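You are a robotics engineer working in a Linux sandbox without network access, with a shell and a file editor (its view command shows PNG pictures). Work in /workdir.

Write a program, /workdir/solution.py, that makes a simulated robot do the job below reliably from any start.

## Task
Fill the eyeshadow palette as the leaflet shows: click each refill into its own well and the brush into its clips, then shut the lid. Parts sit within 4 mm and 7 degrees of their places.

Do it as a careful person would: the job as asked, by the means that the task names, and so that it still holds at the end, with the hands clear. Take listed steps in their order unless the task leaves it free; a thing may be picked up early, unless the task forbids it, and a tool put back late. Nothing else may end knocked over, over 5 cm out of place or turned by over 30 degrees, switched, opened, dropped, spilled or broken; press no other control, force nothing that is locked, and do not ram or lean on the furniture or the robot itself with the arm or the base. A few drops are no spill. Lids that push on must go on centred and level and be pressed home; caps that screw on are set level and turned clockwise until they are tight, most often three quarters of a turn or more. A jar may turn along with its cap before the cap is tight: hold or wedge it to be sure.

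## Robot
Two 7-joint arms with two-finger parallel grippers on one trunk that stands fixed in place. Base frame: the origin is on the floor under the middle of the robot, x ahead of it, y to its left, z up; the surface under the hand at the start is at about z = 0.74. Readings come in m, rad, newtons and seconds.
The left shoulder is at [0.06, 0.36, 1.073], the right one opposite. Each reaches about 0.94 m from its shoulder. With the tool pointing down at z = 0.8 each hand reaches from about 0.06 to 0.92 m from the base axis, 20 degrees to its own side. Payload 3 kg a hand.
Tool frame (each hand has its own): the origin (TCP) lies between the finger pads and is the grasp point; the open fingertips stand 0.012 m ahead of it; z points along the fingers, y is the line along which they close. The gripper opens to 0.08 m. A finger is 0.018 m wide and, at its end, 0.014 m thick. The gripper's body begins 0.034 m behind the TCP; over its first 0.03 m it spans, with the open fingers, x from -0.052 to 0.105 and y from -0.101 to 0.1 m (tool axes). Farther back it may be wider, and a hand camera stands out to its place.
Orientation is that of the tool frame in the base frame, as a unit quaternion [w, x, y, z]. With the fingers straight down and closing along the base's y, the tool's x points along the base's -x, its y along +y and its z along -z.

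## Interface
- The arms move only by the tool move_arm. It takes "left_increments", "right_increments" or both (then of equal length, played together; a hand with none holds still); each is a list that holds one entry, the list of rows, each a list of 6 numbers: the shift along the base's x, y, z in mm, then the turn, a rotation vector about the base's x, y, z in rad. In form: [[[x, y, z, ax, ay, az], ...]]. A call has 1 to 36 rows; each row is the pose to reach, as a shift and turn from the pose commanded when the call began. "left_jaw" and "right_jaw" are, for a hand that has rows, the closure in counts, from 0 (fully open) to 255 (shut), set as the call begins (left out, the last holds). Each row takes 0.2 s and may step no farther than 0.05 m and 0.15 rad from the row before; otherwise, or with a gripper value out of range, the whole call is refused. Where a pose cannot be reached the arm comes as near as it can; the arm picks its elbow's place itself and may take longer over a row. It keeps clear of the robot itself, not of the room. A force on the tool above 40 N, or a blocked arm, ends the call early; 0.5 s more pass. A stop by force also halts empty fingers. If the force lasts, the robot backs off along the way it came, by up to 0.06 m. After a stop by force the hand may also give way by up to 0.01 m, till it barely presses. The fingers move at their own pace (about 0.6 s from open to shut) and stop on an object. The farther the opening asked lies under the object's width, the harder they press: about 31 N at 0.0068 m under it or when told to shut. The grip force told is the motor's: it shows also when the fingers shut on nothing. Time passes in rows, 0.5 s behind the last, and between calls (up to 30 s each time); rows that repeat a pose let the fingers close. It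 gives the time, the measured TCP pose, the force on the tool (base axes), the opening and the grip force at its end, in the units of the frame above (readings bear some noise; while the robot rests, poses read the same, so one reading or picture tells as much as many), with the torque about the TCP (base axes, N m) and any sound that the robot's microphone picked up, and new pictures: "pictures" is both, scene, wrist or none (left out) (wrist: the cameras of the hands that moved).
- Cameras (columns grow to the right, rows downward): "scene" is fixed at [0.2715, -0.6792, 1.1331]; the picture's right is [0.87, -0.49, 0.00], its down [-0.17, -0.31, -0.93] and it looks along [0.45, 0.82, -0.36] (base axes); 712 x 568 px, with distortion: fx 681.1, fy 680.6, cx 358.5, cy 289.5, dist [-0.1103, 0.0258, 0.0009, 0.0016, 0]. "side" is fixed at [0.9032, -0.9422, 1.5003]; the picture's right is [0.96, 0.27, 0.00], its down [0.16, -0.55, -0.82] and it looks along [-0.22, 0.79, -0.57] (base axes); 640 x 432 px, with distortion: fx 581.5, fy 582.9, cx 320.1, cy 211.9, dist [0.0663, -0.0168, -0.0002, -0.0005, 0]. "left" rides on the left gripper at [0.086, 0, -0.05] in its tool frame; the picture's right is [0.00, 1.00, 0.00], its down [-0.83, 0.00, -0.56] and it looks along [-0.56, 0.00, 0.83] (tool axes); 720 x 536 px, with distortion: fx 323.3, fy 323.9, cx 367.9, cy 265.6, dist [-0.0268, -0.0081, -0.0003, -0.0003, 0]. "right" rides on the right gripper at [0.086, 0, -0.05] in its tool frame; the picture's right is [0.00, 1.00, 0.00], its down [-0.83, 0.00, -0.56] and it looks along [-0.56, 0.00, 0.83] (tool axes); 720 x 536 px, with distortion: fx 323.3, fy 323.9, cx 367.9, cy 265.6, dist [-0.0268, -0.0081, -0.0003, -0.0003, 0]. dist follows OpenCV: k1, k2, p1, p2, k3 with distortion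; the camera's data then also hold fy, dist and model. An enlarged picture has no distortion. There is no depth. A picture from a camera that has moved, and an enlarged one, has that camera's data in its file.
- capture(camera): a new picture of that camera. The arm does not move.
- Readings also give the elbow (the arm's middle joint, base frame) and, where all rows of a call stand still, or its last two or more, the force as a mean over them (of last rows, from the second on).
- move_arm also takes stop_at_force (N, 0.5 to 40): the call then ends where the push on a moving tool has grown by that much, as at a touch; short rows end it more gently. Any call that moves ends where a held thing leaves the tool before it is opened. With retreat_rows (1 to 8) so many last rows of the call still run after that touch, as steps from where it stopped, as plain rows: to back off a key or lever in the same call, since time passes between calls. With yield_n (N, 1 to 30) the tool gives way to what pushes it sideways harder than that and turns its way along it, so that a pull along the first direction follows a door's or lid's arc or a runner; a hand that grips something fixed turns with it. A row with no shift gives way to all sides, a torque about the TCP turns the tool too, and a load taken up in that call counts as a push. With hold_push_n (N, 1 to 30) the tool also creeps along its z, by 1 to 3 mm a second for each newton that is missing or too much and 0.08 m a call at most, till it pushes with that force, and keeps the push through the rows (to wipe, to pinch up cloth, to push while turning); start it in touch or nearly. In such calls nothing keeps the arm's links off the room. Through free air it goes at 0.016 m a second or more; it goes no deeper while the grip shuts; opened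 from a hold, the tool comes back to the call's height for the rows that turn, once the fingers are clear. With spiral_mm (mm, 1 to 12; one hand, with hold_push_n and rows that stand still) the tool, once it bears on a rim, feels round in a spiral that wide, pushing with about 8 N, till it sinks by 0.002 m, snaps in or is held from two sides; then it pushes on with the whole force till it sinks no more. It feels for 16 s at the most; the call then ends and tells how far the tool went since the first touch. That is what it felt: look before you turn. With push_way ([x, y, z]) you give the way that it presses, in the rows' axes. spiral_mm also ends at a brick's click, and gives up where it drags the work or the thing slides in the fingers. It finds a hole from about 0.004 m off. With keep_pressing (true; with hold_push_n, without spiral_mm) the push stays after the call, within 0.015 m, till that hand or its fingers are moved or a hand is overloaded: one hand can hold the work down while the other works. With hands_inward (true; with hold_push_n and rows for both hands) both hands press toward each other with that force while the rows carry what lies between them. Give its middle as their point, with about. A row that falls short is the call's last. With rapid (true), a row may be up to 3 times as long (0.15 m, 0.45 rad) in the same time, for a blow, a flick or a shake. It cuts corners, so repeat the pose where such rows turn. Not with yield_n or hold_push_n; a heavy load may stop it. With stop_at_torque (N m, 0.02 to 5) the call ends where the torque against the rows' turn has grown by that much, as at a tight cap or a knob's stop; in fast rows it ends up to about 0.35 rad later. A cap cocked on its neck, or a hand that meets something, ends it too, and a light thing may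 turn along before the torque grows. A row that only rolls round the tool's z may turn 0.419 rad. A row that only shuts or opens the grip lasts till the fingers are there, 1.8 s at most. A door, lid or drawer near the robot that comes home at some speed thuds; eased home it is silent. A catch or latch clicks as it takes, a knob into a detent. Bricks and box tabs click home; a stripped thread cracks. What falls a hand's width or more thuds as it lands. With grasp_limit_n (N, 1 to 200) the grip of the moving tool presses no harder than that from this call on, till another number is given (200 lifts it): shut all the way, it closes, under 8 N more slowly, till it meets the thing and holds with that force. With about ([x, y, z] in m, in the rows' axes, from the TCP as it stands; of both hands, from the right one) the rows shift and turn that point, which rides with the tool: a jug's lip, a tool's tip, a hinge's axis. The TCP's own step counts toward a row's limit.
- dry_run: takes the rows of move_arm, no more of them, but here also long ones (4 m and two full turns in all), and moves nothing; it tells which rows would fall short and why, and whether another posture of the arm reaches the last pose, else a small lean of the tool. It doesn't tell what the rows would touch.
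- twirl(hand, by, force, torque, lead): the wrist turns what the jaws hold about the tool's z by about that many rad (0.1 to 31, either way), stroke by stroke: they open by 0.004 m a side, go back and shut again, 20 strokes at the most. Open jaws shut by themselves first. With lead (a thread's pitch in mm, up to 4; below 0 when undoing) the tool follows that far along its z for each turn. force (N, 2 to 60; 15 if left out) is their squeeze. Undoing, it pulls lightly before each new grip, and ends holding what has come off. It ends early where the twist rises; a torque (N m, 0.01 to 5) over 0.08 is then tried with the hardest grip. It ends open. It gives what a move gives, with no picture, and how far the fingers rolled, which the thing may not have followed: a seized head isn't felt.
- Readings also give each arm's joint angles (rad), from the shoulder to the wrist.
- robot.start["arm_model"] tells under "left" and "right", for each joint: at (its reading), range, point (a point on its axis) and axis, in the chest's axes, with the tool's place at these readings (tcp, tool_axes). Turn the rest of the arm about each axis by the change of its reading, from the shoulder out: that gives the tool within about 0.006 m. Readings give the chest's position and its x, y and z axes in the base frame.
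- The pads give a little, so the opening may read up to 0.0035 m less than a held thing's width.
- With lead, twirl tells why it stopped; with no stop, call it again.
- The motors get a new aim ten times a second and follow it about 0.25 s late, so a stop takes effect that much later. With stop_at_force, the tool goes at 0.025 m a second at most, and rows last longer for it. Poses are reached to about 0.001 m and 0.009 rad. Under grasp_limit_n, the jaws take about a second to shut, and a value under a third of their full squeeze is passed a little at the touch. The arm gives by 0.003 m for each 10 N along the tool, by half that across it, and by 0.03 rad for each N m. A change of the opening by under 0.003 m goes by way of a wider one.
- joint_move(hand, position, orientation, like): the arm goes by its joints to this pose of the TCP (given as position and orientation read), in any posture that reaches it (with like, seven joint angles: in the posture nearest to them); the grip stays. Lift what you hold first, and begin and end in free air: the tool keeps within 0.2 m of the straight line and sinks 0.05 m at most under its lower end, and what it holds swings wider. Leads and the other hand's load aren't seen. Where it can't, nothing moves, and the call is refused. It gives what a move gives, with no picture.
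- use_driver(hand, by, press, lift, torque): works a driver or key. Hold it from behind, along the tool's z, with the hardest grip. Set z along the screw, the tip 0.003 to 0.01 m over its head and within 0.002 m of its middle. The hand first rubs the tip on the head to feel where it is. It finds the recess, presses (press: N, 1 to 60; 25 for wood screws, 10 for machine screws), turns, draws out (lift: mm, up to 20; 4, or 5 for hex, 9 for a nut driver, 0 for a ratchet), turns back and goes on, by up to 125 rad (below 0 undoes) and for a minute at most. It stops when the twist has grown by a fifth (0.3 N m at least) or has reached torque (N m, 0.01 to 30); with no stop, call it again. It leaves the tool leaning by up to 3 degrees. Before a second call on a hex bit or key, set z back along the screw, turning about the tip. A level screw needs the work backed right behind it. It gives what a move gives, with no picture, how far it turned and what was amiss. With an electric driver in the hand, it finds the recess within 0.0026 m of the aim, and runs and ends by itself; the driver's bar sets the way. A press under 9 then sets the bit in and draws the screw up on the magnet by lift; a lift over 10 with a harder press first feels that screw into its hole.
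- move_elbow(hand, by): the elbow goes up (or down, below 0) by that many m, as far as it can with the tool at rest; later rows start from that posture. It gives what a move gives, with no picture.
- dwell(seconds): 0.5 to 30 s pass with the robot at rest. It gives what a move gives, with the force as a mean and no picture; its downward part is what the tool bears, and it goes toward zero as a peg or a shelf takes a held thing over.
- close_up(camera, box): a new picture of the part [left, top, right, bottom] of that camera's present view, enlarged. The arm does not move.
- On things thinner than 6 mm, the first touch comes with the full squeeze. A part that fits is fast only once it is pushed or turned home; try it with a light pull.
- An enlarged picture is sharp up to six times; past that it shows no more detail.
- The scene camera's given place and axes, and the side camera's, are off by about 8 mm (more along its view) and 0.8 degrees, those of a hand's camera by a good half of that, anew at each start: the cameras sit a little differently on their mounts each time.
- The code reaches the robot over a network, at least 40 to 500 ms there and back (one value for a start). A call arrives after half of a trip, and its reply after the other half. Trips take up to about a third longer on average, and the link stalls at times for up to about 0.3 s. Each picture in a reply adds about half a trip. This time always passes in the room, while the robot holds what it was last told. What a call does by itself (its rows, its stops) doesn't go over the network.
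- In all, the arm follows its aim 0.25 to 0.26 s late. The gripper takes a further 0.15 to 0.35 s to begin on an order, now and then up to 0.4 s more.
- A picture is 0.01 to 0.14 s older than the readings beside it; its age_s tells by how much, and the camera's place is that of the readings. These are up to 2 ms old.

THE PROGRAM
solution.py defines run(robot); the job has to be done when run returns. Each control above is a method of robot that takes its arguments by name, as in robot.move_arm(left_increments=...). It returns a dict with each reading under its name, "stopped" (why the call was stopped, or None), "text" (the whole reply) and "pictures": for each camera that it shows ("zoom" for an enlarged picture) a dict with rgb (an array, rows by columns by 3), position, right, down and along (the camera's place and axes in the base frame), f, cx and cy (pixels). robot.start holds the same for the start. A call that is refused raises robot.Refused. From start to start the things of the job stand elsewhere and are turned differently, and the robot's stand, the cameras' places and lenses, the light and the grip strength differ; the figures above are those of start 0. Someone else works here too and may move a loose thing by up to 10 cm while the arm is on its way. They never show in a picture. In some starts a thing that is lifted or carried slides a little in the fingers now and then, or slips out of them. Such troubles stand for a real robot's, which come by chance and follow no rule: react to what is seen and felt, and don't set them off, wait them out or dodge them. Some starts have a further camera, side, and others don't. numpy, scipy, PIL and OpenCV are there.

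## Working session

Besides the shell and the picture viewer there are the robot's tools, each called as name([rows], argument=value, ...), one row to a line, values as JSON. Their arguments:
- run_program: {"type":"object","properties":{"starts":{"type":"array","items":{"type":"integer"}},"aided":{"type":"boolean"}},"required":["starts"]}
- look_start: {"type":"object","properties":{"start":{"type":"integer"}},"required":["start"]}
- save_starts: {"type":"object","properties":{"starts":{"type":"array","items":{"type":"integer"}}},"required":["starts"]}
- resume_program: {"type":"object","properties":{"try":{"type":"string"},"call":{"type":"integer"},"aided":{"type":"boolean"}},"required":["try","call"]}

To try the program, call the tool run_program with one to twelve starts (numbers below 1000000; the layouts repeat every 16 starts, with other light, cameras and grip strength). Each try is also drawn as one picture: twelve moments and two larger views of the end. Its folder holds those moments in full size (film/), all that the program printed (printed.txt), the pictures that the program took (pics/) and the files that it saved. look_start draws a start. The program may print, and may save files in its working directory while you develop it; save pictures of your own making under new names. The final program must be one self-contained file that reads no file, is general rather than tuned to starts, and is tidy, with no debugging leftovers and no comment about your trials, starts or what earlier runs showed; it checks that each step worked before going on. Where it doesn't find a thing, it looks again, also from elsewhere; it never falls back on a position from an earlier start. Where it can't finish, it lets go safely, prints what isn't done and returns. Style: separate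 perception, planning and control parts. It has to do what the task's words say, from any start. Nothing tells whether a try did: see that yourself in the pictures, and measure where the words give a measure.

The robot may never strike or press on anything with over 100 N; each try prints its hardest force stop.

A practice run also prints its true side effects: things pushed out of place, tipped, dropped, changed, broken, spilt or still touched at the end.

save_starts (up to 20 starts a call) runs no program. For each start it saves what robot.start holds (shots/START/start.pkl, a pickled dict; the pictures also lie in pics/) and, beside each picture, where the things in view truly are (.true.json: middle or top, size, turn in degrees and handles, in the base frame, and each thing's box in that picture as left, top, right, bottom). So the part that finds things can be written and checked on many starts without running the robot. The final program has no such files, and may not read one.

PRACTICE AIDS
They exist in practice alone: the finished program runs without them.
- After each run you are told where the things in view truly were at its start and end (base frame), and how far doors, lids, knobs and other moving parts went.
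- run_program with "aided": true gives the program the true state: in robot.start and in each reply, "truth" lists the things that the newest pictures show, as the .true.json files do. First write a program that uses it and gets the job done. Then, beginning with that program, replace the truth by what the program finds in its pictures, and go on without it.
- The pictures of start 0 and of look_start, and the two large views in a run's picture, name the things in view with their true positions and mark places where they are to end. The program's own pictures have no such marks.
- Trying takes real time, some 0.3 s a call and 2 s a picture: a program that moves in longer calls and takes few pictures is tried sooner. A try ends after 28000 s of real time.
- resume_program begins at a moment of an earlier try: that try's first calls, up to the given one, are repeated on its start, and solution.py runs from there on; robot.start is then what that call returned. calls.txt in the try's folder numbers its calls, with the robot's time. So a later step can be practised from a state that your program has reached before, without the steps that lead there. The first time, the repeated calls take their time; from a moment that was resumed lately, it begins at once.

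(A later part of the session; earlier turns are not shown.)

```bash
cd /workdir; mkdir -p dev; cat > dev/summ.py <<'E'
import json,glob,pickle,sys
for s in map(int,sys.argv[1:]):
    th={}
    for f in glob.glob(f'shots/{s}/pics/*.true.json'):
        for t in json.load(open(f))['things']:
            th[t['name']]=t
    st=pickle.load(open(f'shots/{s}/start.pkl','rb'))
    print('---',s,st['left_position'],st['right_position'],st['chest position'],list(st['pictures']))
    for n,t in sorted(th.items()):
        print('  ',n,{k:v for k,v in t.items() if k not in('name','box')})
E
python3 dev/summ.py $(seq 0 15)
```

```text
--- 0 [0.5679, 0.1538, 1.0139] [0.5264, -0.3002, 1.0212] [-0.0001, -0.0001, 1.0732] ['scene', 'right', 'left', 'side']
   brown eyeshadow refill {'centre': [0.731, 0.217, 0.752], 'size': [0.032, 0.032, 0.014], 'yaw': -86.0, 'tilt': 15, 'foot_top_z': [0.74, 0.765]}
   brush board {'centre': [0.67, -0.301, 0.75], 'size': [0.2, 0.15, 0.02], 'yaw': -119.0, 'tilt': 0, 'foot_top_z': [0.74, 0.76]}
   cream eyeshadow refill {'centre': [0.626, 0.088, 0.747], 'size': [0.032, 0.032, 0.014], 'yaw': -5.0, 'tilt': 0, 'foot_top_z': [0.74, 0.754]}
   eyeshadow brush {'centre': [0.673, -0.238, 0.754], 'size': [0.116, 0.011, 0.011], 'yaw': -46.0, 'tilt': 11, 'foot_top_z': [0.748, 0.761]}
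   orange eyeshadow refill {'centre': [0.757, 0.114, 0.747], 'size': [0.032, 0.032, 0.014], 'yaw': -42.0, 'tilt': 0, 'foot_top_z': [0.74, 0.754]}
   palette case {'centre': [0.621, -0.036, 0.751], 'size': [0.14, 0.12, 0.023], 'yaw': 126.0, 'tilt': 0, 'foot_top_z': [0.74, 0.763]}
   palette lid {'centre': [0.534, -0.1, 0.797], 'handles': [[0.509, -0.118, 0.85]], 'moves': 'turns', 'axis': [0.59, -0.81, 0.0], 'pivot': [0.571, -0.072, 0.754], 'now': 125.0, 'shut_open': [0.0, 125.0]}
   pink eyeshadow refill {'centre': [0.807, -0.014, 0.747], 'size': [0.032, 0.032, 0.014], 'yaw': 12.0, 'tilt': 0, 'foot_top_z': [0.74, 0.754]}
   purple eyeshadow refill {'centre': [0.782, 0.054, 0.747], 'size': [0.032, 0.032, 0.014], 'yaw': -84.0, 'tilt': 0, 'foot_top_z': [0.74, 0.754]}
   refill board {'centre': [0.637, 0.234, 0.744], 'size': [0.2, 0.15, 0.009], 'yaw': -119.0, 'tilt': 0, 'foot_top_z': [0.74, 0.749]}
   teal eyeshadow refill {'centre': [0.745, -0.242, 0.756], 'size': [0.032, 0.032, 0.014], 'yaw': -48.0, 'tilt': 0, 'foot_top_z': [0.749, 0.763]}
--- 1 [0.6293, 0.1993, 0.9954] [0.5503, -0.2262, 1.0099] [0.0001, 0.0001, 1.0731] ['scene', 'right', 'left', 'side']
   brown eyeshadow refill {'centre': [0.676, 0.388, 0.747], 'size': [0.032, 0.032, 0.014], 'yaw': -176.0, 'tilt': 0, 'foot_top_z': [0.74, 0.754]}
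   brush board {'centre': [0.691, -0.219, 0.75], 'size': [0.2, 0.15, 0.02], 'yaw': -92.0, 'tilt': 0, 'foot_top_z': [0.74, 0.76]}
   cream eyeshadow refill {'centre': [0.491, 0.053, 0.747], 'size': [0.032, 0.032, 0.014], 'yaw': -9.0, 'tilt': 0, 'foot_top_z': [0.74, 0.754]}
   eyeshadow brush {'centre': [0.541, -0.209, 0.745], 'size': [0.116, 0.011, 0.011], 'yaw': -49.0, 'tilt': 0, 'foot_top_z': [0.74, 0.751]}
   orange eyeshadow refill {'centre': [0.781, 0.357, 0.747], 'size': [0.032, 0.032, 0.014], 'yaw': -99.0, 'tilt': 0, 'foot_top_z': [0.74, 0.754]}
   palette case {'centre': [0.649, -0.025, 0.751], 'size': [0.14, 0.12, 0.023], 'yaw': -90.0, 'tilt': 0, 'foot_top_z': [0.74, 0.763]}
   palette leaflet {'centre': [0.893, -0.029, 0.873], 'size': [0.42, 0.193, 0.265], 'yaw': -87.0, 'tilt': 0, 'foot_top_z': [0.74, 1.005]}
   palette lid {'centre': [0.756, -0.025, 0.797], 'handles': [[0.787, -0.025, 0.85]], 'moves': 'turns', 'axis': [0.0, 1.0, 0.0], 'pivot': [0.71, -0.025, 0.754], 'now': 125.0, 'shut_open': [0.0, 125.0]}
   pink eyeshadow refill {'centre': [0.749, -0.155, 0.756], 'size': [0.032, 0.032, 0.014], 'yaw': 42.0, 'tilt': 0, 'foot_top_z': [0.749, 0.763]}
   purple eyeshadow refill {'centre': [0.589, 0.224, 0.753], 'size': [0.032, 0.032, 0.014], 'yaw': -6.0, 'tilt': 23, 'foot_top_z': [0.739, 0.766]}
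   refill board {'centre': [0.673, 0.255, 0.744], 'size': [0.2, 0.15, 0.009], 'yaw': -90.0, 'tilt': 0, 'foot_top_z': [0.74, 0.749]}
   teal eyeshadow refill {'centre': [0.7, -0.274, 0.756], 'size': [0.032, 0.032, 0.014], 'yaw': -63.0, 'tilt': 0, 'foot_top_z': [0.749, 0.763]}
--- 2 [0.4054, 0.3162, 1.0081] [0.6629, -0.1648, 1.074] [0.0001, -0.0, 1.073] ['scene', 'right', 'left', 'side']
   brown eyeshadow refill {'centre': [0.581, 0.435, 0.752], 'size': [0.032, 0.032, 0.014], 'yaw': 103.0, 'tilt': 21, 'foot_top_z': [0.74, 0.764]}
   brush board {'centre': [0.707, -0.111, 0.75], 'size': [0.2, 0.15, 0.02], 'yaw': -95.0, 'tilt': 0, 'foot_top_z': [0.74, 0.76]}
   cream eyeshadow refill {'centre': [0.734, 0.131, 0.747], 'size': [0.032, 0.032, 0.014], 'yaw': -56.0, 'tilt': 0, 'foot_top_z': [0.74, 0.754]}
   eyeshadow brush {'centre': [0.553, -0.12, 0.745], 'size': [0.116, 0.011, 0.011], 'yaw': -125.0, 'tilt': 0, 'foot_top_z': [0.74, 0.751]}
   orange eyeshadow refill {'centre': [0.668, 0.433, 0.756], 'size': [0.032, 0.032, 0.014], 'yaw': 2.0, 'tilt': 0, 'foot_top_z': [0.749, 0.763]}
   palette case {'centre': [0.565, 0.132, 0.751], 'size': [0.14, 0.12, 0.023], 'yaw': -42.0, 'tilt': 0, 'foot_top_z': [0.74, 0.763]}
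   palette leaflet {'centre': [0.91, 0.104, 0.873], 'size': [0.42, 0.193, 0.265], 'yaw': -88.0, 'tilt': 0, 'foot_top_z': [0.74, 1.005]}
   palette lid {'centre': [0.637, 0.212, 0.797], 'handles': [[0.657, 0.235, 0.85]], 'moves': 'turns', 'axis': [-0.74, 0.67, 0.0], 'pivot': [0.606, 0.178, 0.754], 'now': 125.0, 'shut_open': [0.0, 125.0]}
   pink eyeshadow refill {'centre': [0.718, 0.047, 0.747], 'size': [0.032, 0.032, 0.014], 'yaw': -42.0, 'tilt': 0, 'foot_top_z': [0.74, 0.754]}
   purple eyeshadow refill {'centre': [0.592, 0.361, 0.752], 'size': [0.032, 0.032, 0.014], 'yaw': 91.0, 'tilt': 17, 'foot_top_z': [0.74, 0.764]}
   refill board {'centre': [0.679, 0.391, 0.744], 'size': [0.2, 0.15, 0.009], 'yaw': -79.0, 'tilt': 0, 'foot_top_z': [0.74, 0.749]}
   teal eyeshadow refill {'centre': [0.751, -0.205, 0.756], 'size': [0.032, 0.032, 0.014], 'yaw': -26.0, 'tilt': 0, 'foot_top_z': [0.749, 0.763]}
--- 3 [0.5962, 0.2738, 0.9923] [0.6804, -0.1523, 1.0793] [0.0001, -0.0, 1.073] ['scene', 'right', 'left', 'side']
   brown eyeshadow refill {'centre': [0.913, 0.4, 0.747], 'size': [0.032, 0.032, 0.014], 'yaw': -93.0, 'tilt': 0, 'foot_top_z': [0.74, 0.754]}
   brush board {'centre': [0.661, -0.044, 0.75], 'size': [0.2, 0.15, 0.02], 'yaw': -99.0, 'tilt': 0, 'foot_top_z': [0.74, 0.76]}
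   cream eyeshadow refill {'centre': [0.568, 0.272, 0.747], 'size': [0.032, 0.032, 0.014], 'yaw': 159.0, 'tilt': 0, 'foot_top_z': [0.74, 0.754]}
   eyeshadow brush {'centre': [0.73, 0.074, 0.745], 'size': [0.116, 0.011, 0.011], 'yaw': 178.0, 'tilt': 169, 'foot_top_z': [0.739, 0.752]}
   orange eyeshadow refill {'centre': [0.657, 0.28, 0.747], 'size': [0.032, 0.032, 0.014], 'yaw': -116.0, 'tilt': 0, 'foot_top_z': [0.74, 0.754]}
   palette case {'centre': [0.603, 0.156, 0.751], 'size': [0.14, 0.12, 0.023], 'yaw': -91.0, 'tilt': 0, 'foot_top_z': [0.74, 0.763]}
   palette leaflet {'centre': [0.914, 0.144, 0.873], 'size': [0.42, 0.193, 0.265], 'yaw': -90.0, 'tilt': 0, 'foot_top_z': [0.74, 1.005]}
   palette lid {'centre': [0.711, 0.154, 0.797], 'handles': [[0.742, 0.154, 0.85]], 'moves': 'turns', 'axis': [0.01, 1.0, 0.0], 'pivot': [0.665, 0.155, 0.754], 'now': 125.0, 'shut_open': [0.0, 125.0]}
   pink eyeshadow refill {'centre': [0.826, -0.161, 0.747], 'size': [0.032, 0.032, 0.014], 'yaw': -101.0, 'tilt': 0, 'foot_top_z': [0.74, 0.754]}
   purple eyeshadow refill {'centre': [0.657, 0.537, 0.747], 'size': [0.032, 0.032, 0.014], 'yaw': -17.0, 'tilt': 0, 'foot_top_z': [0.74, 0.754]}
   refill board {'centre': [0.673, 0.405, 0.744], 'size': [0.2, 0.15, 0.009], 'yaw': -90.0, 'tilt': 0, 'foot_top_z': [0.74, 0.749]}
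   teal eyeshadow refill {'centre': [0.664, -0.057, 0.756], 'size': [0.032, 0.032, 0.014], 'yaw': -88.0, 'tilt': 0, 'foot_top_z': [0.749, 0.763]}
--- 4 [0.5006, 0.2413, 1.0316] [0.6115, -0.2572, 1.0219] [0.0001, 0.0, 1.073] ['scene', 'right', 'left', 'side']
   brown eyeshadow refill {'centre': [0.648, 0.193, 0.756], 'size': [0.032, 0.032, 0.014], 'yaw': -120.0, 'tilt': 0, 'foot_top_z': [0.749, 0.763]}
   brush board {'centre': [0.674, -0.212, 0.75], 'size': [0.2, 0.15, 0.02], 'yaw': -94.0, 'tilt': 0, 'foot_top_z': [0.74, 0.76]}
   cream eyeshadow refill {'centre': [0.773, 0.362, 0.752], 'size': [0.032, 0.032, 0.014], 'yaw': 11.0, 'tilt': 20, 'foot_top_z': [0.74, 0.764]}
   eyeshadow brush {'centre': [0.772, -0.186, 0.745], 'size': [0.116, 0.011, 0.011], 'yaw': 100.0, 'tilt': 0, 'foot_top_z': [0.74, 0.751]}
   orange eyeshadow refill {'centre': [0.516, 0.309, 0.747], 'size': [0.032, 0.032, 0.014], 'yaw': -153.0, 'tilt': 0, 'foot_top_z': [0.74, 0.754]}
   palette case {'centre': [0.679, 0.031, 0.751], 'size': [0.14, 0.12, 0.023], 'yaw': 162.0, 'tilt': 0, 'foot_top_z': [0.74, 0.763]}
   palette leaflet {'centre': [0.911, 0.01, 0.873], 'size': [0.42, 0.193, 0.265], 'yaw': -90.0, 'tilt': 0, 'foot_top_z': [0.74, 1.005]}
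   palette lid {'centre': [0.645, -0.071, 0.797], 'handles': [[0.636, -0.1, 0.85]], 'moves': 'turns', 'axis': [0.95, -0.31, 0.0], 'pivot': [0.66, -0.027, 0.754], 'now': 125.0, 'shut_open': [0.0, 125.0]}
   pink eyeshadow refill {'centre': [0.551, -0.173, 0.747], 'size': [0.032, 0.032, 0.014], 'yaw': -173.0, 'tilt': 0, 'foot_top_z': [0.74, 0.754]}
   purple eyeshadow refill {'centre': [0.511, 0.18, 0.747], 'size': [0.032, 0.032, 0.014], 'yaw': -18.0, 'tilt': 0, 'foot_top_z': [0.74, 0.754]}
   refill board {'centre': [0.689, 0.251, 0.744], 'size': [0.2, 0.15, 0.009], 'yaw': -94.0, 'tilt': 0, 'foot_top_z': [0.74, 0.749]}
   teal eyeshadow refill {'centre': [0.73, -0.295, 0.756], 'size': [0.032, 0.032, 0.014], 'yaw': 121.0, 'tilt': 0, 'foot_top_z': [0.749, 0.763]}
--- 5 [0.6035, 0.2144, 1.0827] [0.5717, -0.3157, 1.0851] [0.0001, -0.0001, 1.073] ['scene', 'right', 'left', 'side']
   brown eyeshadow refill {'centre': [0.601, 0.214, 0.747], 'size': [0.032, 0.032, 0.014], 'yaw': 96.0, 'tilt': 0, 'foot_top_z': [0.74, 0.754]}
   brush board {'centre': [0.663, -0.26, 0.75], 'size': [0.2, 0.15, 0.02], 'yaw': -87.0, 'tilt': 0, 'foot_top_z': [0.74, 0.76]}
   cream eyeshadow refill {'centre': [0.695, 0.189, 0.756], 'size': [0.032, 0.032, 0.014], 'yaw': -74.0, 'tilt': 0, 'foot_top_z': [0.749, 0.763]}
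   eyeshadow brush {'centre': [0.724, -0.286, 0.754], 'size': [0.116, 0.011, 0.011], 'yaw': 3.0, 'tilt': 11, 'foot_top_z': [0.748, 0.761]}
   orange eyeshadow refill {'centre': [0.684, 0.335, 0.747], 'size': [0.032, 0.032, 0.014], 'yaw': 109.0, 'tilt': 0, 'foot_top_z': [0.74, 0.754]}
   palette case {'centre': [0.661, -0.056, 0.751], 'size': [0.14, 0.12, 0.023], 'yaw': -82.0, 'tilt': 0, 'foot_top_z': [0.74, 0.763]}
   palette leaflet {'centre': [0.9, 0.063, 0.873], 'size': [0.42, 0.193, 0.265], 'yaw': -91.0, 'tilt': 0, 'foot_top_z': [0.74, 1.005]}
   palette lid {'centre': [0.768, -0.041, 0.797], 'handles': [[0.798, -0.037, 0.85]], 'moves': 'turns', 'axis': [-0.14, 0.99, 0.0], 'pivot': [0.722, -0.048, 0.754], 'now': 125.0, 'shut_open': [0.0, 125.0]}
   pink eyeshadow refill {'centre': [0.543, -0.308, 0.747], 'size': [0.032, 0.032, 0.014], 'yaw': 82.0, 'tilt': 0, 'foot_top_z': [0.74, 0.754]}
   purple eyeshadow refill {'centre': [0.639, 0.072, 0.747], 'size': [0.032, 0.032, 0.014], 'yaw': -9.0, 'tilt': 0, 'foot_top_z': [0.74, 0.754]}
   refill board {'centre': [0.695, 0.211, 0.744], 'size': [0.2, 0.15, 0.009], 'yaw': -87.0, 'tilt': 0, 'foot_top_z': [0.74, 0.749]}
   teal eyeshadow refill {'centre': [0.688, -0.399, 0.747], 'size': [0.032, 0.032, 0.014], 'yaw': -23.0, 'tilt': 0, 'foot_top_z': [0.74, 0.754]}
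--- 6 [0.4717, 0.2255, 1.0804] [0.5996, -0.2206, 0.9832] [-0.0001, -0.0, 1.0731] ['scene', 'right', 'left', 'side']
   brown eyeshadow refill {'centre': [0.615, 0.259, 0.756], 'size': [0.032, 0.032, 0.014], 'yaw': 100.0, 'tilt': 0, 'foot_top_z': [0.749, 0.763]}
   brush board {'centre': [0.585, -0.199, 0.75], 'size': [0.2, 0.15, 0.02], 'yaw': -72.0, 'tilt': 0, 'foot_top_z': [0.74, 0.76]}
   cream eyeshadow refill {'centre': [0.733, 0.277, 0.756], 'size': [0.032, 0.032, 0.014], 'yaw': -36.0, 'tilt': 0, 'foot_top_z': [0.749, 0.763]}
   eyeshadow brush {'centre': [0.714, -0.044, 0.745], 'size': [0.116, 0.011, 0.011], 'yaw': 9.0, 'tilt': 0, 'foot_top_z': [0.74, 0.751]}
   orange eyeshadow refill {'centre': [0.7, 0.212, 0.756], 'size': [0.032, 0.032, 0.014], 'yaw': -34.0, 'tilt': 0, 'foot_top_z': [0.749, 0.763]}
   palette case {'centre': [0.626, 0.08, 0.751], 'size': [0.14, 0.12, 0.023], 'yaw': 103.0, 'tilt': 0, 'foot_top_z': [0.74, 0.763]}
   palette lid {'centre': [0.521, 0.056, 0.797], 'handles': [[0.491, 0.049, 0.85]], 'moves': 'turns', 'axis': [0.22, -0.98, 0.0], 'pivot': [0.566, 0.066, 0.754], 'now': 125.0, 'shut_open': [0.0, 125.0]}
   pink eyeshadow refill {'centre': [0.635, -0.244, 0.756], 'size': [0.032, 0.032, 0.014], 'yaw': -96.0, 'tilt': 0, 'foot_top_z': [0.749, 0.763]}
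   purple eyeshadow refill {'centre': [0.74, 0.038, 0.747], 'size': [0.032, 0.032, 0.014], 'yaw': 178.0, 'tilt': 0, 'foot_top_z': [0.74, 0.754]}
   refill board {'centre': [0.672, 0.305, 0.744], 'size': [0.2, 0.15, 0.009], 'yaw': -84.0, 'tilt': 0, 'foot_top_z': [0.74, 0.749]}
   teal eyeshadow refill {'centre': [0.735, -0.114, 0.747], 'size': [0.032, 0.032, 0.014], 'yaw': 89.0, 'tilt': 0, 'foot_top_z': [0.74, 0.754]}
--- 7 [0.5096, 0.2809, 1.061] [0.5285, -0.1576, 1.0694] [-0.0001, -0.0002, 1.073] ['scene', 'right', 'left', 'side']
   brown eyeshadow refill {'centre': [0.82, 0.349, 0.747], 'size': [0.032, 0.032, 0.014], 'yaw': -126.0, 'tilt': 0, 'foot_top_z': [0.74, 0.754]}
   brush board {'centre': [0.579, -0.139, 0.75], 'size': [0.2, 0.15, 0.02], 'yaw': -74.0, 'tilt': 0, 'foot_top_z': [0.74, 0.76]}
   cream eyeshadow refill {'centre': [0.539, 0.235, 0.747], 'size': [0.032, 0.032, 0.014], 'yaw': -55.0, 'tilt': 0, 'foot_top_z': [0.74, 0.754]}
   eyeshadow brush {'centre': [0.574, -0.211, 0.754], 'size': [0.116, 0.011, 0.011], 'yaw': -161.0, 'tilt': 11, 'foot_top_z': [0.748, 0.761]}
   orange eyeshadow refill {'centre': [0.654, 0.322, 0.756], 'size': [0.032, 0.032, 0.014], 'yaw': -108.0, 'tilt': 0, 'foot_top_z': [0.749, 0.763]}
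   palette case {'centre': [0.631, 0.095, 0.751], 'size': [0.14, 0.12, 0.023], 'yaw': 15.0, 'tilt': 0, 'foot_top_z': [0.74, 0.763]}
   palette lid {'centre': [0.603, 0.199, 0.797], 'handles': [[0.595, 0.229, 0.85]], 'moves': 'turns', 'axis': [-0.97, -0.25, 0.0], 'pivot': [0.615, 0.154, 0.754], 'now': 125.0, 'shut_open': [0.0, 125.0]}
   pink eyeshadow refill {'centre': [0.729, -0.233, 0.747], 'size': [0.032, 0.032, 0.014], 'yaw': 43.0, 'tilt': 0, 'foot_top_z': [0.74, 0.754]}
   purple eyeshadow refill {'centre': [0.758, 0.178, 0.747], 'size': [0.032, 0.032, 0.014], 'yaw': 81.0, 'tilt': 0, 'foot_top_z': [0.74, 0.754]}
   refill board {'centre': [0.675, 0.342, 0.744], 'size': [0.2, 0.15, 0.009], 'yaw': -90.0, 'tilt': 0, 'foot_top_z': [0.74, 0.749]}
   teal eyeshadow refill {'centre': [0.736, -0.035, 0.747], 'size': [0.032, 0.032, 0.014], 'yaw': -161.0, 'tilt': 0, 'foot_top_z': [0.74, 0.754]}
--- 8 [0.6419, 0.275, 1.0643] [0.484, -0.2165, 1.061] [-0.0001, -0.0, 1.073] ['scene', 'right', 'left', 'side']
   brown eyeshadow refill {'centre': [0.561, 0.155, 0.747], 'size': [0.032, 0.032, 0.014], 'yaw': -113.0, 'tilt': 0, 'foot_top_z': [0.74, 0.754]}
   brush board {'centre': [0.673, -0.151, 0.75], 'size': [0.2, 0.15, 0.02], 'yaw': -104.0, 'tilt': 0, 'foot_top_z': [0.74, 0.76]}
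   cream eyeshadow refill {'centre': [0.732, 0.424, 0.756], 'size': [0.032, 0.032, 0.014], 'yaw': 73.0, 'tilt': 0, 'foot_top_z': [0.749, 0.763]}
   eyeshadow brush {'centre': [0.591, -0.203, 0.754], 'size': [0.116, 0.011, 0.011], 'yaw': -14.0, 'tilt': 11, 'foot_top_z': [0.748, 0.761]}
   orange eyeshadow refill {'centre': [0.757, 0.261, 0.756], 'size': [0.032, 0.032, 0.014], 'yaw': 127.0, 'tilt': 0, 'foot_top_z': [0.749, 0.763]}
   palette case {'centre': [0.68, 0.078, 0.751], 'size': [0.14, 0.12, 0.023], 'yaw': 99.0, 'tilt': 0, 'foot_top_z': [0.74, 0.763]}
   palette leaflet {'centre': [0.908, 0.039, 0.873], 'size': [0.42, 0.193, 0.265], 'yaw': -93.0, 'tilt': 0, 'foot_top_z': [0.74, 1.005]}
   palette lid {'centre': [0.574, 0.06, 0.797], 'handles': [[0.544, 0.055, 0.85]], 'moves': 'turns', 'axis': [0.16, -0.99, 0.0], 'pivot': [0.62, 0.068, 0.754], 'now': 125.0, 'shut_open': [0.0, 125.0]}
   pink eyeshadow refill {'centre': [0.751, -0.191, 0.753], 'size': [0.032, 0.032, 0.014], 'yaw': -90.0, 'tilt': 20, 'foot_top_z': [0.74, 0.766]}
   purple eyeshadow refill {'centre': [0.565, 0.336, 0.747], 'size': [0.032, 0.032, 0.014], 'yaw': -77.0, 'tilt': 0, 'foot_top_z': [0.74, 0.754]}
   refill board {'centre': [0.695, 0.327, 0.744], 'size': [0.2, 0.15, 0.009], 'yaw': -90.0, 'tilt': 0, 'foot_top_z': [0.74, 0.749]}
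   teal eyeshadow refill {'centre': [0.61, -0.064, 0.753], 'size': [0.032, 0.032, 0.014], 'yaw': 83.0, 'tilt': 25, 'foot_top_z': [0.739, 0.767]}
--- 9 [0.5381, 0.2637, 1.0582] [0.5366, -0.2915, 1.0361] [0.0001, 0.0002, 1.073] ['scene', 'right', 'left', 'side']
   brown eyeshadow refill {'centre': [0.597, 0.084, 0.747], 'size': [0.032, 0.032, 0.014], 'yaw': -10.0, 'tilt': 0, 'foot_top_z': [0.74, 0.754]}
   brush board {'centre': [0.737, -0.262, 0.75], 'size': [0.2, 0.15, 0.02], 'yaw': -92.0, 'tilt': 0, 'foot_top_z': [0.74, 0.76]}
   cream eyeshadow refill {'centre': [0.594, -0.147, 0.747], 'size': [0.032, 0.032, 0.014], 'yaw': -134.0, 'tilt': 0, 'foot_top_z': [0.74, 0.754]}
   eyeshadow brush {'centre': [0.74, -0.294, 0.754], 'size': [0.116, 0.011, 0.011], 'yaw': 98.0, 'tilt': 34, 'foot_top_z': [0.747, 0.762]}
   orange eyeshadow refill {'centre': [0.759, 0.145, 0.752], 'size': [0.032, 0.032, 0.014], 'yaw': -48.0, 'tilt': 20, 'foot_top_z': [0.74, 0.764]}
   palette case {'centre': [0.708, 0.015, 0.751], 'size': [0.14, 0.12, 0.023], 'yaw': -91.0, 'tilt': 0, 'foot_top_z': [0.74, 0.763]}
   pink eyeshadow refill {'centre': [0.511, -0.129, 0.747], 'size': [0.032, 0.032, 0.014], 'yaw': 79.0, 'tilt': 0, 'foot_top_z': [0.74, 0.754]}
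   purple eyeshadow refill {'centre': [0.706, 0.333, 0.756], 'size': [0.032, 0.032, 0.014], 'yaw': 156.0, 'tilt': 0, 'foot_top_z': [0.749, 0.763]}
   refill board {'centre': [0.704, 0.258, 0.744], 'size': [0.2, 0.15, 0.009], 'yaw': -112.0, 'tilt': 0, 'foot_top_z': [0.74, 0.749]}
   teal eyeshadow refill {'centre': [0.697, -0.167, 0.756], 'size': [0.032, 0.032, 0.014], 'yaw': 11.0, 'tilt': 0, 'foot_top_z': [0.749, 0.763]}
--- 10 [0.5197, 0.1524, 1.035] [0.494, -0.2602, 1.0415] [0.0, -0.0, 1.073] ['scene', 'right', 'left', 'side']
   brown eyeshadow refill {'centre': [0.704, 0.323, 0.752], 'size': [0.032, 0.032, 0.014], 'yaw': -41.0, 'tilt': 15, 'foot_top_z': [0.74, 0.765]}
   brush board {'centre': [0.673, -0.265, 0.75], 'size': [0.2, 0.15, 0.02], 'yaw': -90.0, 'tilt': 0, 'foot_top_z': [0.74, 0.76]}
   cream eyeshadow refill {'centre': [0.601, 0.294, 0.747], 'size': [0.032, 0.032, 0.014], 'yaw': -93.0, 'tilt': 0, 'foot_top_z': [0.74, 0.754]}
   eyeshadow brush {'centre': [0.679, -0.116, 0.745], 'size': [0.116, 0.011, 0.011], 'yaw': -178.0, 'tilt': 0, 'foot_top_z': [0.74, 0.751]}
   orange eyeshadow refill {'centre': [0.767, 0.294, 0.755], 'size': [0.032, 0.032, 0.014], 'yaw': -169.0, 'tilt': 26, 'foot_top_z': [0.739, 0.771]}
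   palette case {'centre': [0.63, -0.009, 0.751], 'size': [0.14, 0.12, 0.023], 'yaw': -88.0, 'tilt': 0, 'foot_top_z': [0.74, 0.763]}
   palette lid {'centre': [0.738, -0.006, 0.797], 'handles': [[0.769, -0.005, 0.85]], 'moves': 'turns', 'axis': [-0.03, 1.0, 0.0], 'pivot': [0.692, -0.007, 0.754], 'now': 125.0, 'shut_open': [0.0, 125.0]}
   pink eyeshadow refill {'centre': [0.575, -0.255, 0.747], 'size': [0.032, 0.032, 0.014], 'yaw': 125.0, 'tilt': 0, 'foot_top_z': [0.74, 0.754]}
   purple eyeshadow refill {'centre': [0.592, 0.2, 0.752], 'size': [0.032, 0.032, 0.014], 'yaw': 71.0, 'tilt': 20, 'foot_top_z': [0.74, 0.764]}
   refill board {'centre': [0.685, 0.209, 0.744], 'size': [0.2, 0.15, 0.009], 'yaw': -104.0, 'tilt': 0, 'foot_top_z': [0.74, 0.749]}
   teal eyeshadow refill {'centre': [0.768, -0.191, 0.747], 'size': [0.032, 0.032, 0.014], 'yaw': 100.0, 'tilt': 0, 'foot_top_z': [0.74, 0.754]}
--- 11 [0.6318, 0.2321, 1.0097] [0.5994, -0.2813, 0.9939] [-0.0, -0.0, 1.073] ['scene', 'right', 'left', 'side']
   brown eyeshadow refill {'centre': [0.489, 0.231, 0.747], 'size': [0.032, 0.032, 0.014], 'yaw': -10.0, 'tilt': 0, 'foot_top_z': [0.74, 0.754]}
   brush board {'centre': [0.687, -0.208, 0.75], 'size': [0.2, 0.15, 0.02], 'yaw': -89.0, 'tilt': 0, 'foot_top_z': [0.74, 0.76]}
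   cream eyeshadow refill {'centre': [0.73, 0.17, 0.747], 'size': [0.032, 0.032, 0.014], 'yaw': -100.0, 'tilt': 0, 'foot_top_z': [0.74, 0.754]}
   eyeshadow brush {'centre': [0.74, -0.036, 0.746], 'size': [0.116, 0.011, 0.011], 'yaw': 161.0, 'tilt': 14, 'foot_top_z': [0.739, 0.752]}
   orange eyeshadow refill {'centre': [0.656, 0.229, 0.756], 'size': [0.032, 0.032, 0.014], 'yaw': 87.0, 'tilt': 0, 'foot_top_z': [0.749, 0.763]}
   palette case {'centre': [0.547, 0.043, 0.751], 'size': [0.14, 0.12, 0.023], 'yaw': 168.0, 'tilt': 0, 'foot_top_z': [0.74, 0.763]}
   palette leaflet {'centre': [0.897, 0.029, 0.873], 'size': [0.42, 0.193, 0.265], 'yaw': -86.0, 'tilt': 0, 'foot_top_z': [0.74, 1.005]}
   palette lid {'centre': [0.525, -0.062, 0.797], 'handles': [[0.519, -0.092, 0.85]], 'moves': 'turns', 'axis': [0.98, -0.21, 0.0], 'pivot': [0.535, -0.017, 0.754], 'now': 125.0, 'shut_open': [0.0, 125.0]}
   pink eyeshadow refill {'centre': [0.668, 0.093, 0.747], 'size': [0.032, 0.032, 0.014], 'yaw': -121.0, 'tilt': 0, 'foot_top_z': [0.74, 0.754]}
   purple eyeshadow refill {'centre': [0.715, 0.391, 0.756], 'size': [0.032, 0.032, 0.014], 'yaw': -166.0, 'tilt': 0, 'foot_top_z': [0.749, 0.763]}
   refill board {'centre': [0.688, 0.319, 0.744], 'size': [0.2, 0.15, 0.009], 'yaw': -86.0, 'tilt': 0, 'foot_top_z': [0.74, 0.749]}
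   teal eyeshadow refill {'centre': [0.606, -0.256, 0.754], 'size': [0.032, 0.032, 0.014], 'yaw': 129.0, 'tilt': 21, 'foot_top_z': [0.739, 0.769]}
--- 12 [0.514, 0.3082, 0.987] [0.5113, -0.162, 0.9837] [0.0001, 0.0, 1.073] ['scene', 'right', 'left', 'side']
   brown eyeshadow refill {'centre': [0.482, 0.333, 0.747], 'size': [0.032, 0.032, 0.014], 'yaw': 72.0, 'tilt': 0, 'foot_top_z': [0.74, 0.754]}
   brush board {'centre': [0.662, -0.081, 0.75], 'size': [0.2, 0.15, 0.02], 'yaw': -71.0, 'tilt': 0, 'foot_top_z': [0.74, 0.76]}
   cream eyeshadow refill {'centre': [0.697, 0.368, 0.756], 'size': [0.032, 0.032, 0.014], 'yaw': 124.0, 'tilt': 0, 'foot_top_z': [0.749, 0.763]}
   eyeshadow brush {'centre': [0.548, -0.148, 0.748], 'size': [0.116, 0.011, 0.011], 'yaw': 34.0, 'tilt': 12, 'foot_top_z': [0.738, 0.758]}
   orange eyeshadow refill {'centre': [0.563, 0.073, 0.747], 'size': [0.032, 0.032, 0.014], 'yaw': -75.0, 'tilt': 0, 'foot_top_z': [0.74, 0.754]}
   palette case {'centre': [0.628, 0.199, 0.751], 'size': [0.14, 0.12, 0.023], 'yaw': -159.0, 'tilt': 0, 'foot_top_z': [0.74, 0.763]}
   palette leaflet {'centre': [0.894, 0.211, 0.873], 'size': [0.42, 0.193, 0.265], 'yaw': -94.0, 'tilt': 0, 'foot_top_z': [0.74, 1.005]}
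   palette lid {'centre': [0.666, 0.099, 0.797], 'handles': [[0.677, 0.07, 0.85]], 'moves': 'turns', 'axis': [0.93, 0.36, 0.0], 'pivot': [0.65, 0.142, 0.754], 'now': 125.0, 'shut_open': [0.0, 125.0]}
   pink eyeshadow refill {'centre': [0.646, -0.088, 0.756], 'size': [0.032, 0.032, 0.014], 'yaw': -139.0, 'tilt': 0, 'foot_top_z': [0.749, 0.763]}
   purple eyeshadow refill {'centre': [0.778, 0.488, 0.752], 'size': [0.032, 0.032, 0.014], 'yaw': -82.0, 'tilt': 17, 'foot_top_z': [0.74, 0.765]}
   refill board {'centre': [0.681, 0.423, 0.744], 'size': [0.2, 0.15, 0.009], 'yaw': -97.0, 'tilt': 0, 'foot_top_z': [0.74, 0.749]}
   teal eyeshadow refill {'centre': [0.736, -0.096, 0.756], 'size': [0.032, 0.032, 0.014], 'yaw': 65.0, 'tilt': 0, 'foot_top_z': [0.749, 0.763]}
--- 13 [0.5209, 0.142, 1.0771] [0.4324, -0.2926, 1.0196] [-0.0002, -0.0, 1.073] ['scene', 'right', 'left', 'side']
   brown eyeshadow refill {'centre': [0.858, 0.036, 0.747], 'size': [0.032, 0.032, 0.014], 'yaw': 52.0, 'tilt': 0, 'foot_top_z': [0.74, 0.754]}
   brush board {'centre': [0.777, -0.305, 0.75], 'size': [0.2, 0.15, 0.02], 'yaw': -80.0, 'tilt': 0, 'foot_top_z': [0.74, 0.76]}
   cream eyeshadow refill {'centre': [0.869, 0.097, 0.747], 'size': [0.032, 0.032, 0.014], 'yaw': -82.0, 'tilt': 0, 'foot_top_z': [0.74, 0.754]}
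   eyeshadow brush {'centre': [0.877, -0.206, 0.748], 'size': [0.116, 0.011, 0.011], 'yaw': -125.0, 'tilt': 43, 'foot_top_z': [0.736, 0.76]}
   orange eyeshadow refill {'centre': [0.827, 0.324, 0.747], 'size': [0.032, 0.032, 0.014], 'yaw': 127.0, 'tilt': 0, 'foot_top_z': [0.74, 0.754]}
   palette case {'centre': [0.682, -0.038, 0.751], 'size': [0.14, 0.12, 0.023], 'yaw': 174.0, 'tilt': 0, 'foot_top_z': [0.74, 0.763]}
   palette lid {'centre': [0.67, -0.145, 0.797], 'handles': [[0.667, -0.175, 0.85]], 'moves': 'turns', 'axis': [0.99, -0.11, 0.0], 'pivot': [0.675, -0.099, 0.754], 'now': 125.0, 'shut_open': [0.0, 125.0]}
   pink eyeshadow refill {'centre': [0.773, -0.248, 0.756], 'size': [0.032, 0.032, 0.014], 'yaw': -170.0, 'tilt': 0, 'foot_top_z': [0.749, 0.763]}
   purple eyeshadow refill {'centre': [0.688, 0.163, 0.756], 'size': [0.032, 0.032, 0.014], 'yaw': -68.0, 'tilt': 0, 'foot_top_z': [0.749, 0.763]}
   refill board {'centre': [0.721, 0.178, 0.744], 'size': [0.2, 0.15, 0.009], 'yaw': -90.0, 'tilt': 0, 'foot_top_z': [0.74, 0.749]}
   teal eyeshadow refill {'centre': [0.848, -0.38, 0.756], 'size': [0.032, 0.032, 0.014], 'yaw': 45.0, 'tilt': 0, 'foot_top_z': [0.749, 0.763]}
--- 14 [0.4855, 0.1868, 1.0766] [0.5754, -0.211, 1.0317] [0.0, -0.0001, 1.0731] ['scene', 'right', 'left', 'side']
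   brown eyeshadow refill {'centre': [0.786, 0.249, 0.747], 'size': [0.032, 0.032, 0.014], 'yaw': 8.0, 'tilt': 0, 'foot_top_z': [0.74, 0.754]}
   brush board {'centre': [0.611, -0.175, 0.75], 'size': [0.2, 0.15, 0.02], 'yaw': -83.0, 'tilt': 0, 'foot_top_z': [0.74, 0.76]}
   cream eyeshadow refill {'centre': [0.569, 0.408, 0.747], 'size': [0.032, 0.032, 0.014], 'yaw': 117.0, 'tilt': 0, 'foot_top_z': [0.74, 0.754]}
   eyeshadow brush {'centre': [0.791, 0.072, 0.745], 'size': [0.116, 0.011, 0.011], 'yaw': -90.0, 'tilt': 0, 'foot_top_z': [0.74, 0.751]}
   orange eyeshadow refill {'centre': [0.751, 0.156, 0.747], 'size': [0.032, 0.032, 0.014], 'yaw': 81.0, 'tilt': 0, 'foot_top_z': [0.74, 0.754]}
   palette case {'centre': [0.569, 0.096, 0.751], 'size': [0.14, 0.12, 0.023], 'yaw': 154.0, 'tilt': 0, 'foot_top_z': [0.74, 0.763]}
   palette lid {'centre': [0.521, 0.0, 0.797], 'handles': [[0.507, -0.028, 0.85]], 'moves': 'turns', 'axis': [0.9, -0.44, 0.0], 'pivot': [0.541, 0.041, 0.754], 'now': 125.0, 'shut_open': [0.0, 125.0]}
   pink eyeshadow refill {'centre': [0.845, -0.227, 0.747], 'size': [0.032, 0.032, 0.014], 'yaw': 80.0, 'tilt': 0, 'foot_top_z': [0.74, 0.754]}
   purple eyeshadow refill {'centre': [0.723, 0.074, 0.747], 'size': [0.032, 0.032, 0.014], 'yaw': -35.0, 'tilt': 0, 'foot_top_z': [0.74, 0.754]}
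   refill board {'centre': [0.673, 0.305, 0.744], 'size': [0.2, 0.15, 0.009], 'yaw': -90.0, 'tilt': 0, 'foot_top_z': [0.74, 0.749]}
   teal eyeshadow refill {'centre': [0.748, -0.22, 0.747], 'size': [0.032, 0.032, 0.014], 'yaw': 151.0, 'tilt': 0, 'foot_top_z': [0.74, 0.754]}
--- 15 [0.5725, 0.2233, 1.0801] [0.5764, -0.2218, 1.0011] [-0.0002, -0.0001, 1.073] ['scene', 'right', 'left', 'side']
   brown eyeshadow refill {'centre': [0.456, 0.356, 0.747], 'size': [0.032, 0.032, 0.014], 'yaw': 2.0, 'tilt': 0, 'foot_top_z': [0.74, 0.754]}
   brush board {'centre': [0.713, -0.179, 0.75], 'size': [0.2, 0.15, 0.02], 'yaw': -86.0, 'tilt': 0, 'foot_top_z': [0.74, 0.76]}
   cream eyeshadow refill {'centre': [0.72, 0.389, 0.756], 'size': [0.032, 0.032, 0.014], 'yaw': -9.0, 'tilt': 0, 'foot_top_z': [0.749, 0.763]}
   eyeshadow brush {'centre': [0.668, -0.242, 0.754], 'size': [0.116, 0.011, 0.011], 'yaw': 148.0, 'tilt': 11, 'foot_top_z': [0.748, 0.761]}
   orange eyeshadow refill {'centre': [0.781, 0.242, 0.747], 'size': [0.032, 0.032, 0.014], 'yaw': 91.0, 'tilt': 0, 'foot_top_z': [0.74, 0.754]}
   palette case {'centre': [0.706, 0.085, 0.751], 'size': [0.14, 0.12, 0.023], 'yaw': 18.0, 'tilt': 0, 'foot_top_z': [0.74, 0.763]}
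   palette leaflet {'centre': [0.919, 0.114, 0.873], 'size': [0.42, 0.193, 0.265], 'yaw': -89.0, 'tilt': 0, 'foot_top_z': [0.74, 1.005]}
   palette lid {'centre': [0.673, 0.187, 0.797], 'handles': [[0.664, 0.217, 0.85]], 'moves': 'turns', 'axis': [-0.95, -0.3, 0.0], 'pivot': [0.687, 0.143, 0.754], 'now': 125.0, 'shut_open': [0.0, 125.0]}
   pink eyeshadow refill {'centre': [0.763, -0.17, 0.756], 'size': [0.032, 0.032, 0.014], 'yaw': -51.0, 'tilt': 0, 'foot_top_z': [0.749, 0.763]}
   purple eyeshadow refill {'centre': [0.627, 0.403, 0.756], 'size': [0.032, 0.032, 0.014], 'yaw': 123.0, 'tilt': 0, 'foot_top_z': [0.749, 0.763]}
   refill board {'centre': [0.672, 0.304, 0.744], 'size': [0.2, 0.15, 0.009], 'yaw': -90.0, 'tilt': 0, 'foot_top_z': [0.74, 0.749]}
   teal eyeshadow refill {'centre': [0.564, -0.122, 0.747], 'size': [0.032, 0.032, 0.014], 'yaw': 159.0, 'tilt': 0, 'foot_top_z': [0.74, 0.754]}
```

```bash
cd /workdir; cat > dev/mont.py <<'E'
import sys,cv2,numpy as np
def mont(files,out,cols=2,scale=1):
    ims=[cv2.imread(f) for f in files]
    ims=[cv2.resize(i,None,fx=scale,fy=scale,interpolation=cv2.INTER_AREA if scale<1 else cv2.INTER_CUBIC) for i in ims]
    h=max(i.shape[0] for i in ims);w=max(i.shape[1] for i in ims)
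    rows=(len(ims)+cols-1)//cols
    M=np.zeros((rows*h,cols*w,3),np.uint8)
    for k,i in enumerate(ims):
        M[k//cols*h:k//cols*h+i.shape[0],k%cols*w:k%cols*w+i.shape[1]]=i
        cv2.putText(M,files[k][-28:],(k%cols*w+3,k//cols*h+14),0,0.45,(0,255,255),1)
    cv2.imwrite(out,M)
if __name__=='__main__':
    mont(sys.argv[4:],sys.argv[1],int(sys.argv[2]),float(sys.argv[3]))
E
python3 dev/mont.py dev/m1.png 3 0.9 shots/{0,1,2,3,4,5}/pics/000_scene.png; python3 dev/mont.py dev/m2.png 3 0.9 shots/{6,7,8,9,10,11}/pics/000_scene.png; python3 -c "
import cv2,scipy,numpy;print(cv2.__version__,scipy.__version__,numpy.__version__)"
```

```text
4.12.0 1.16.1 2.3.5
```

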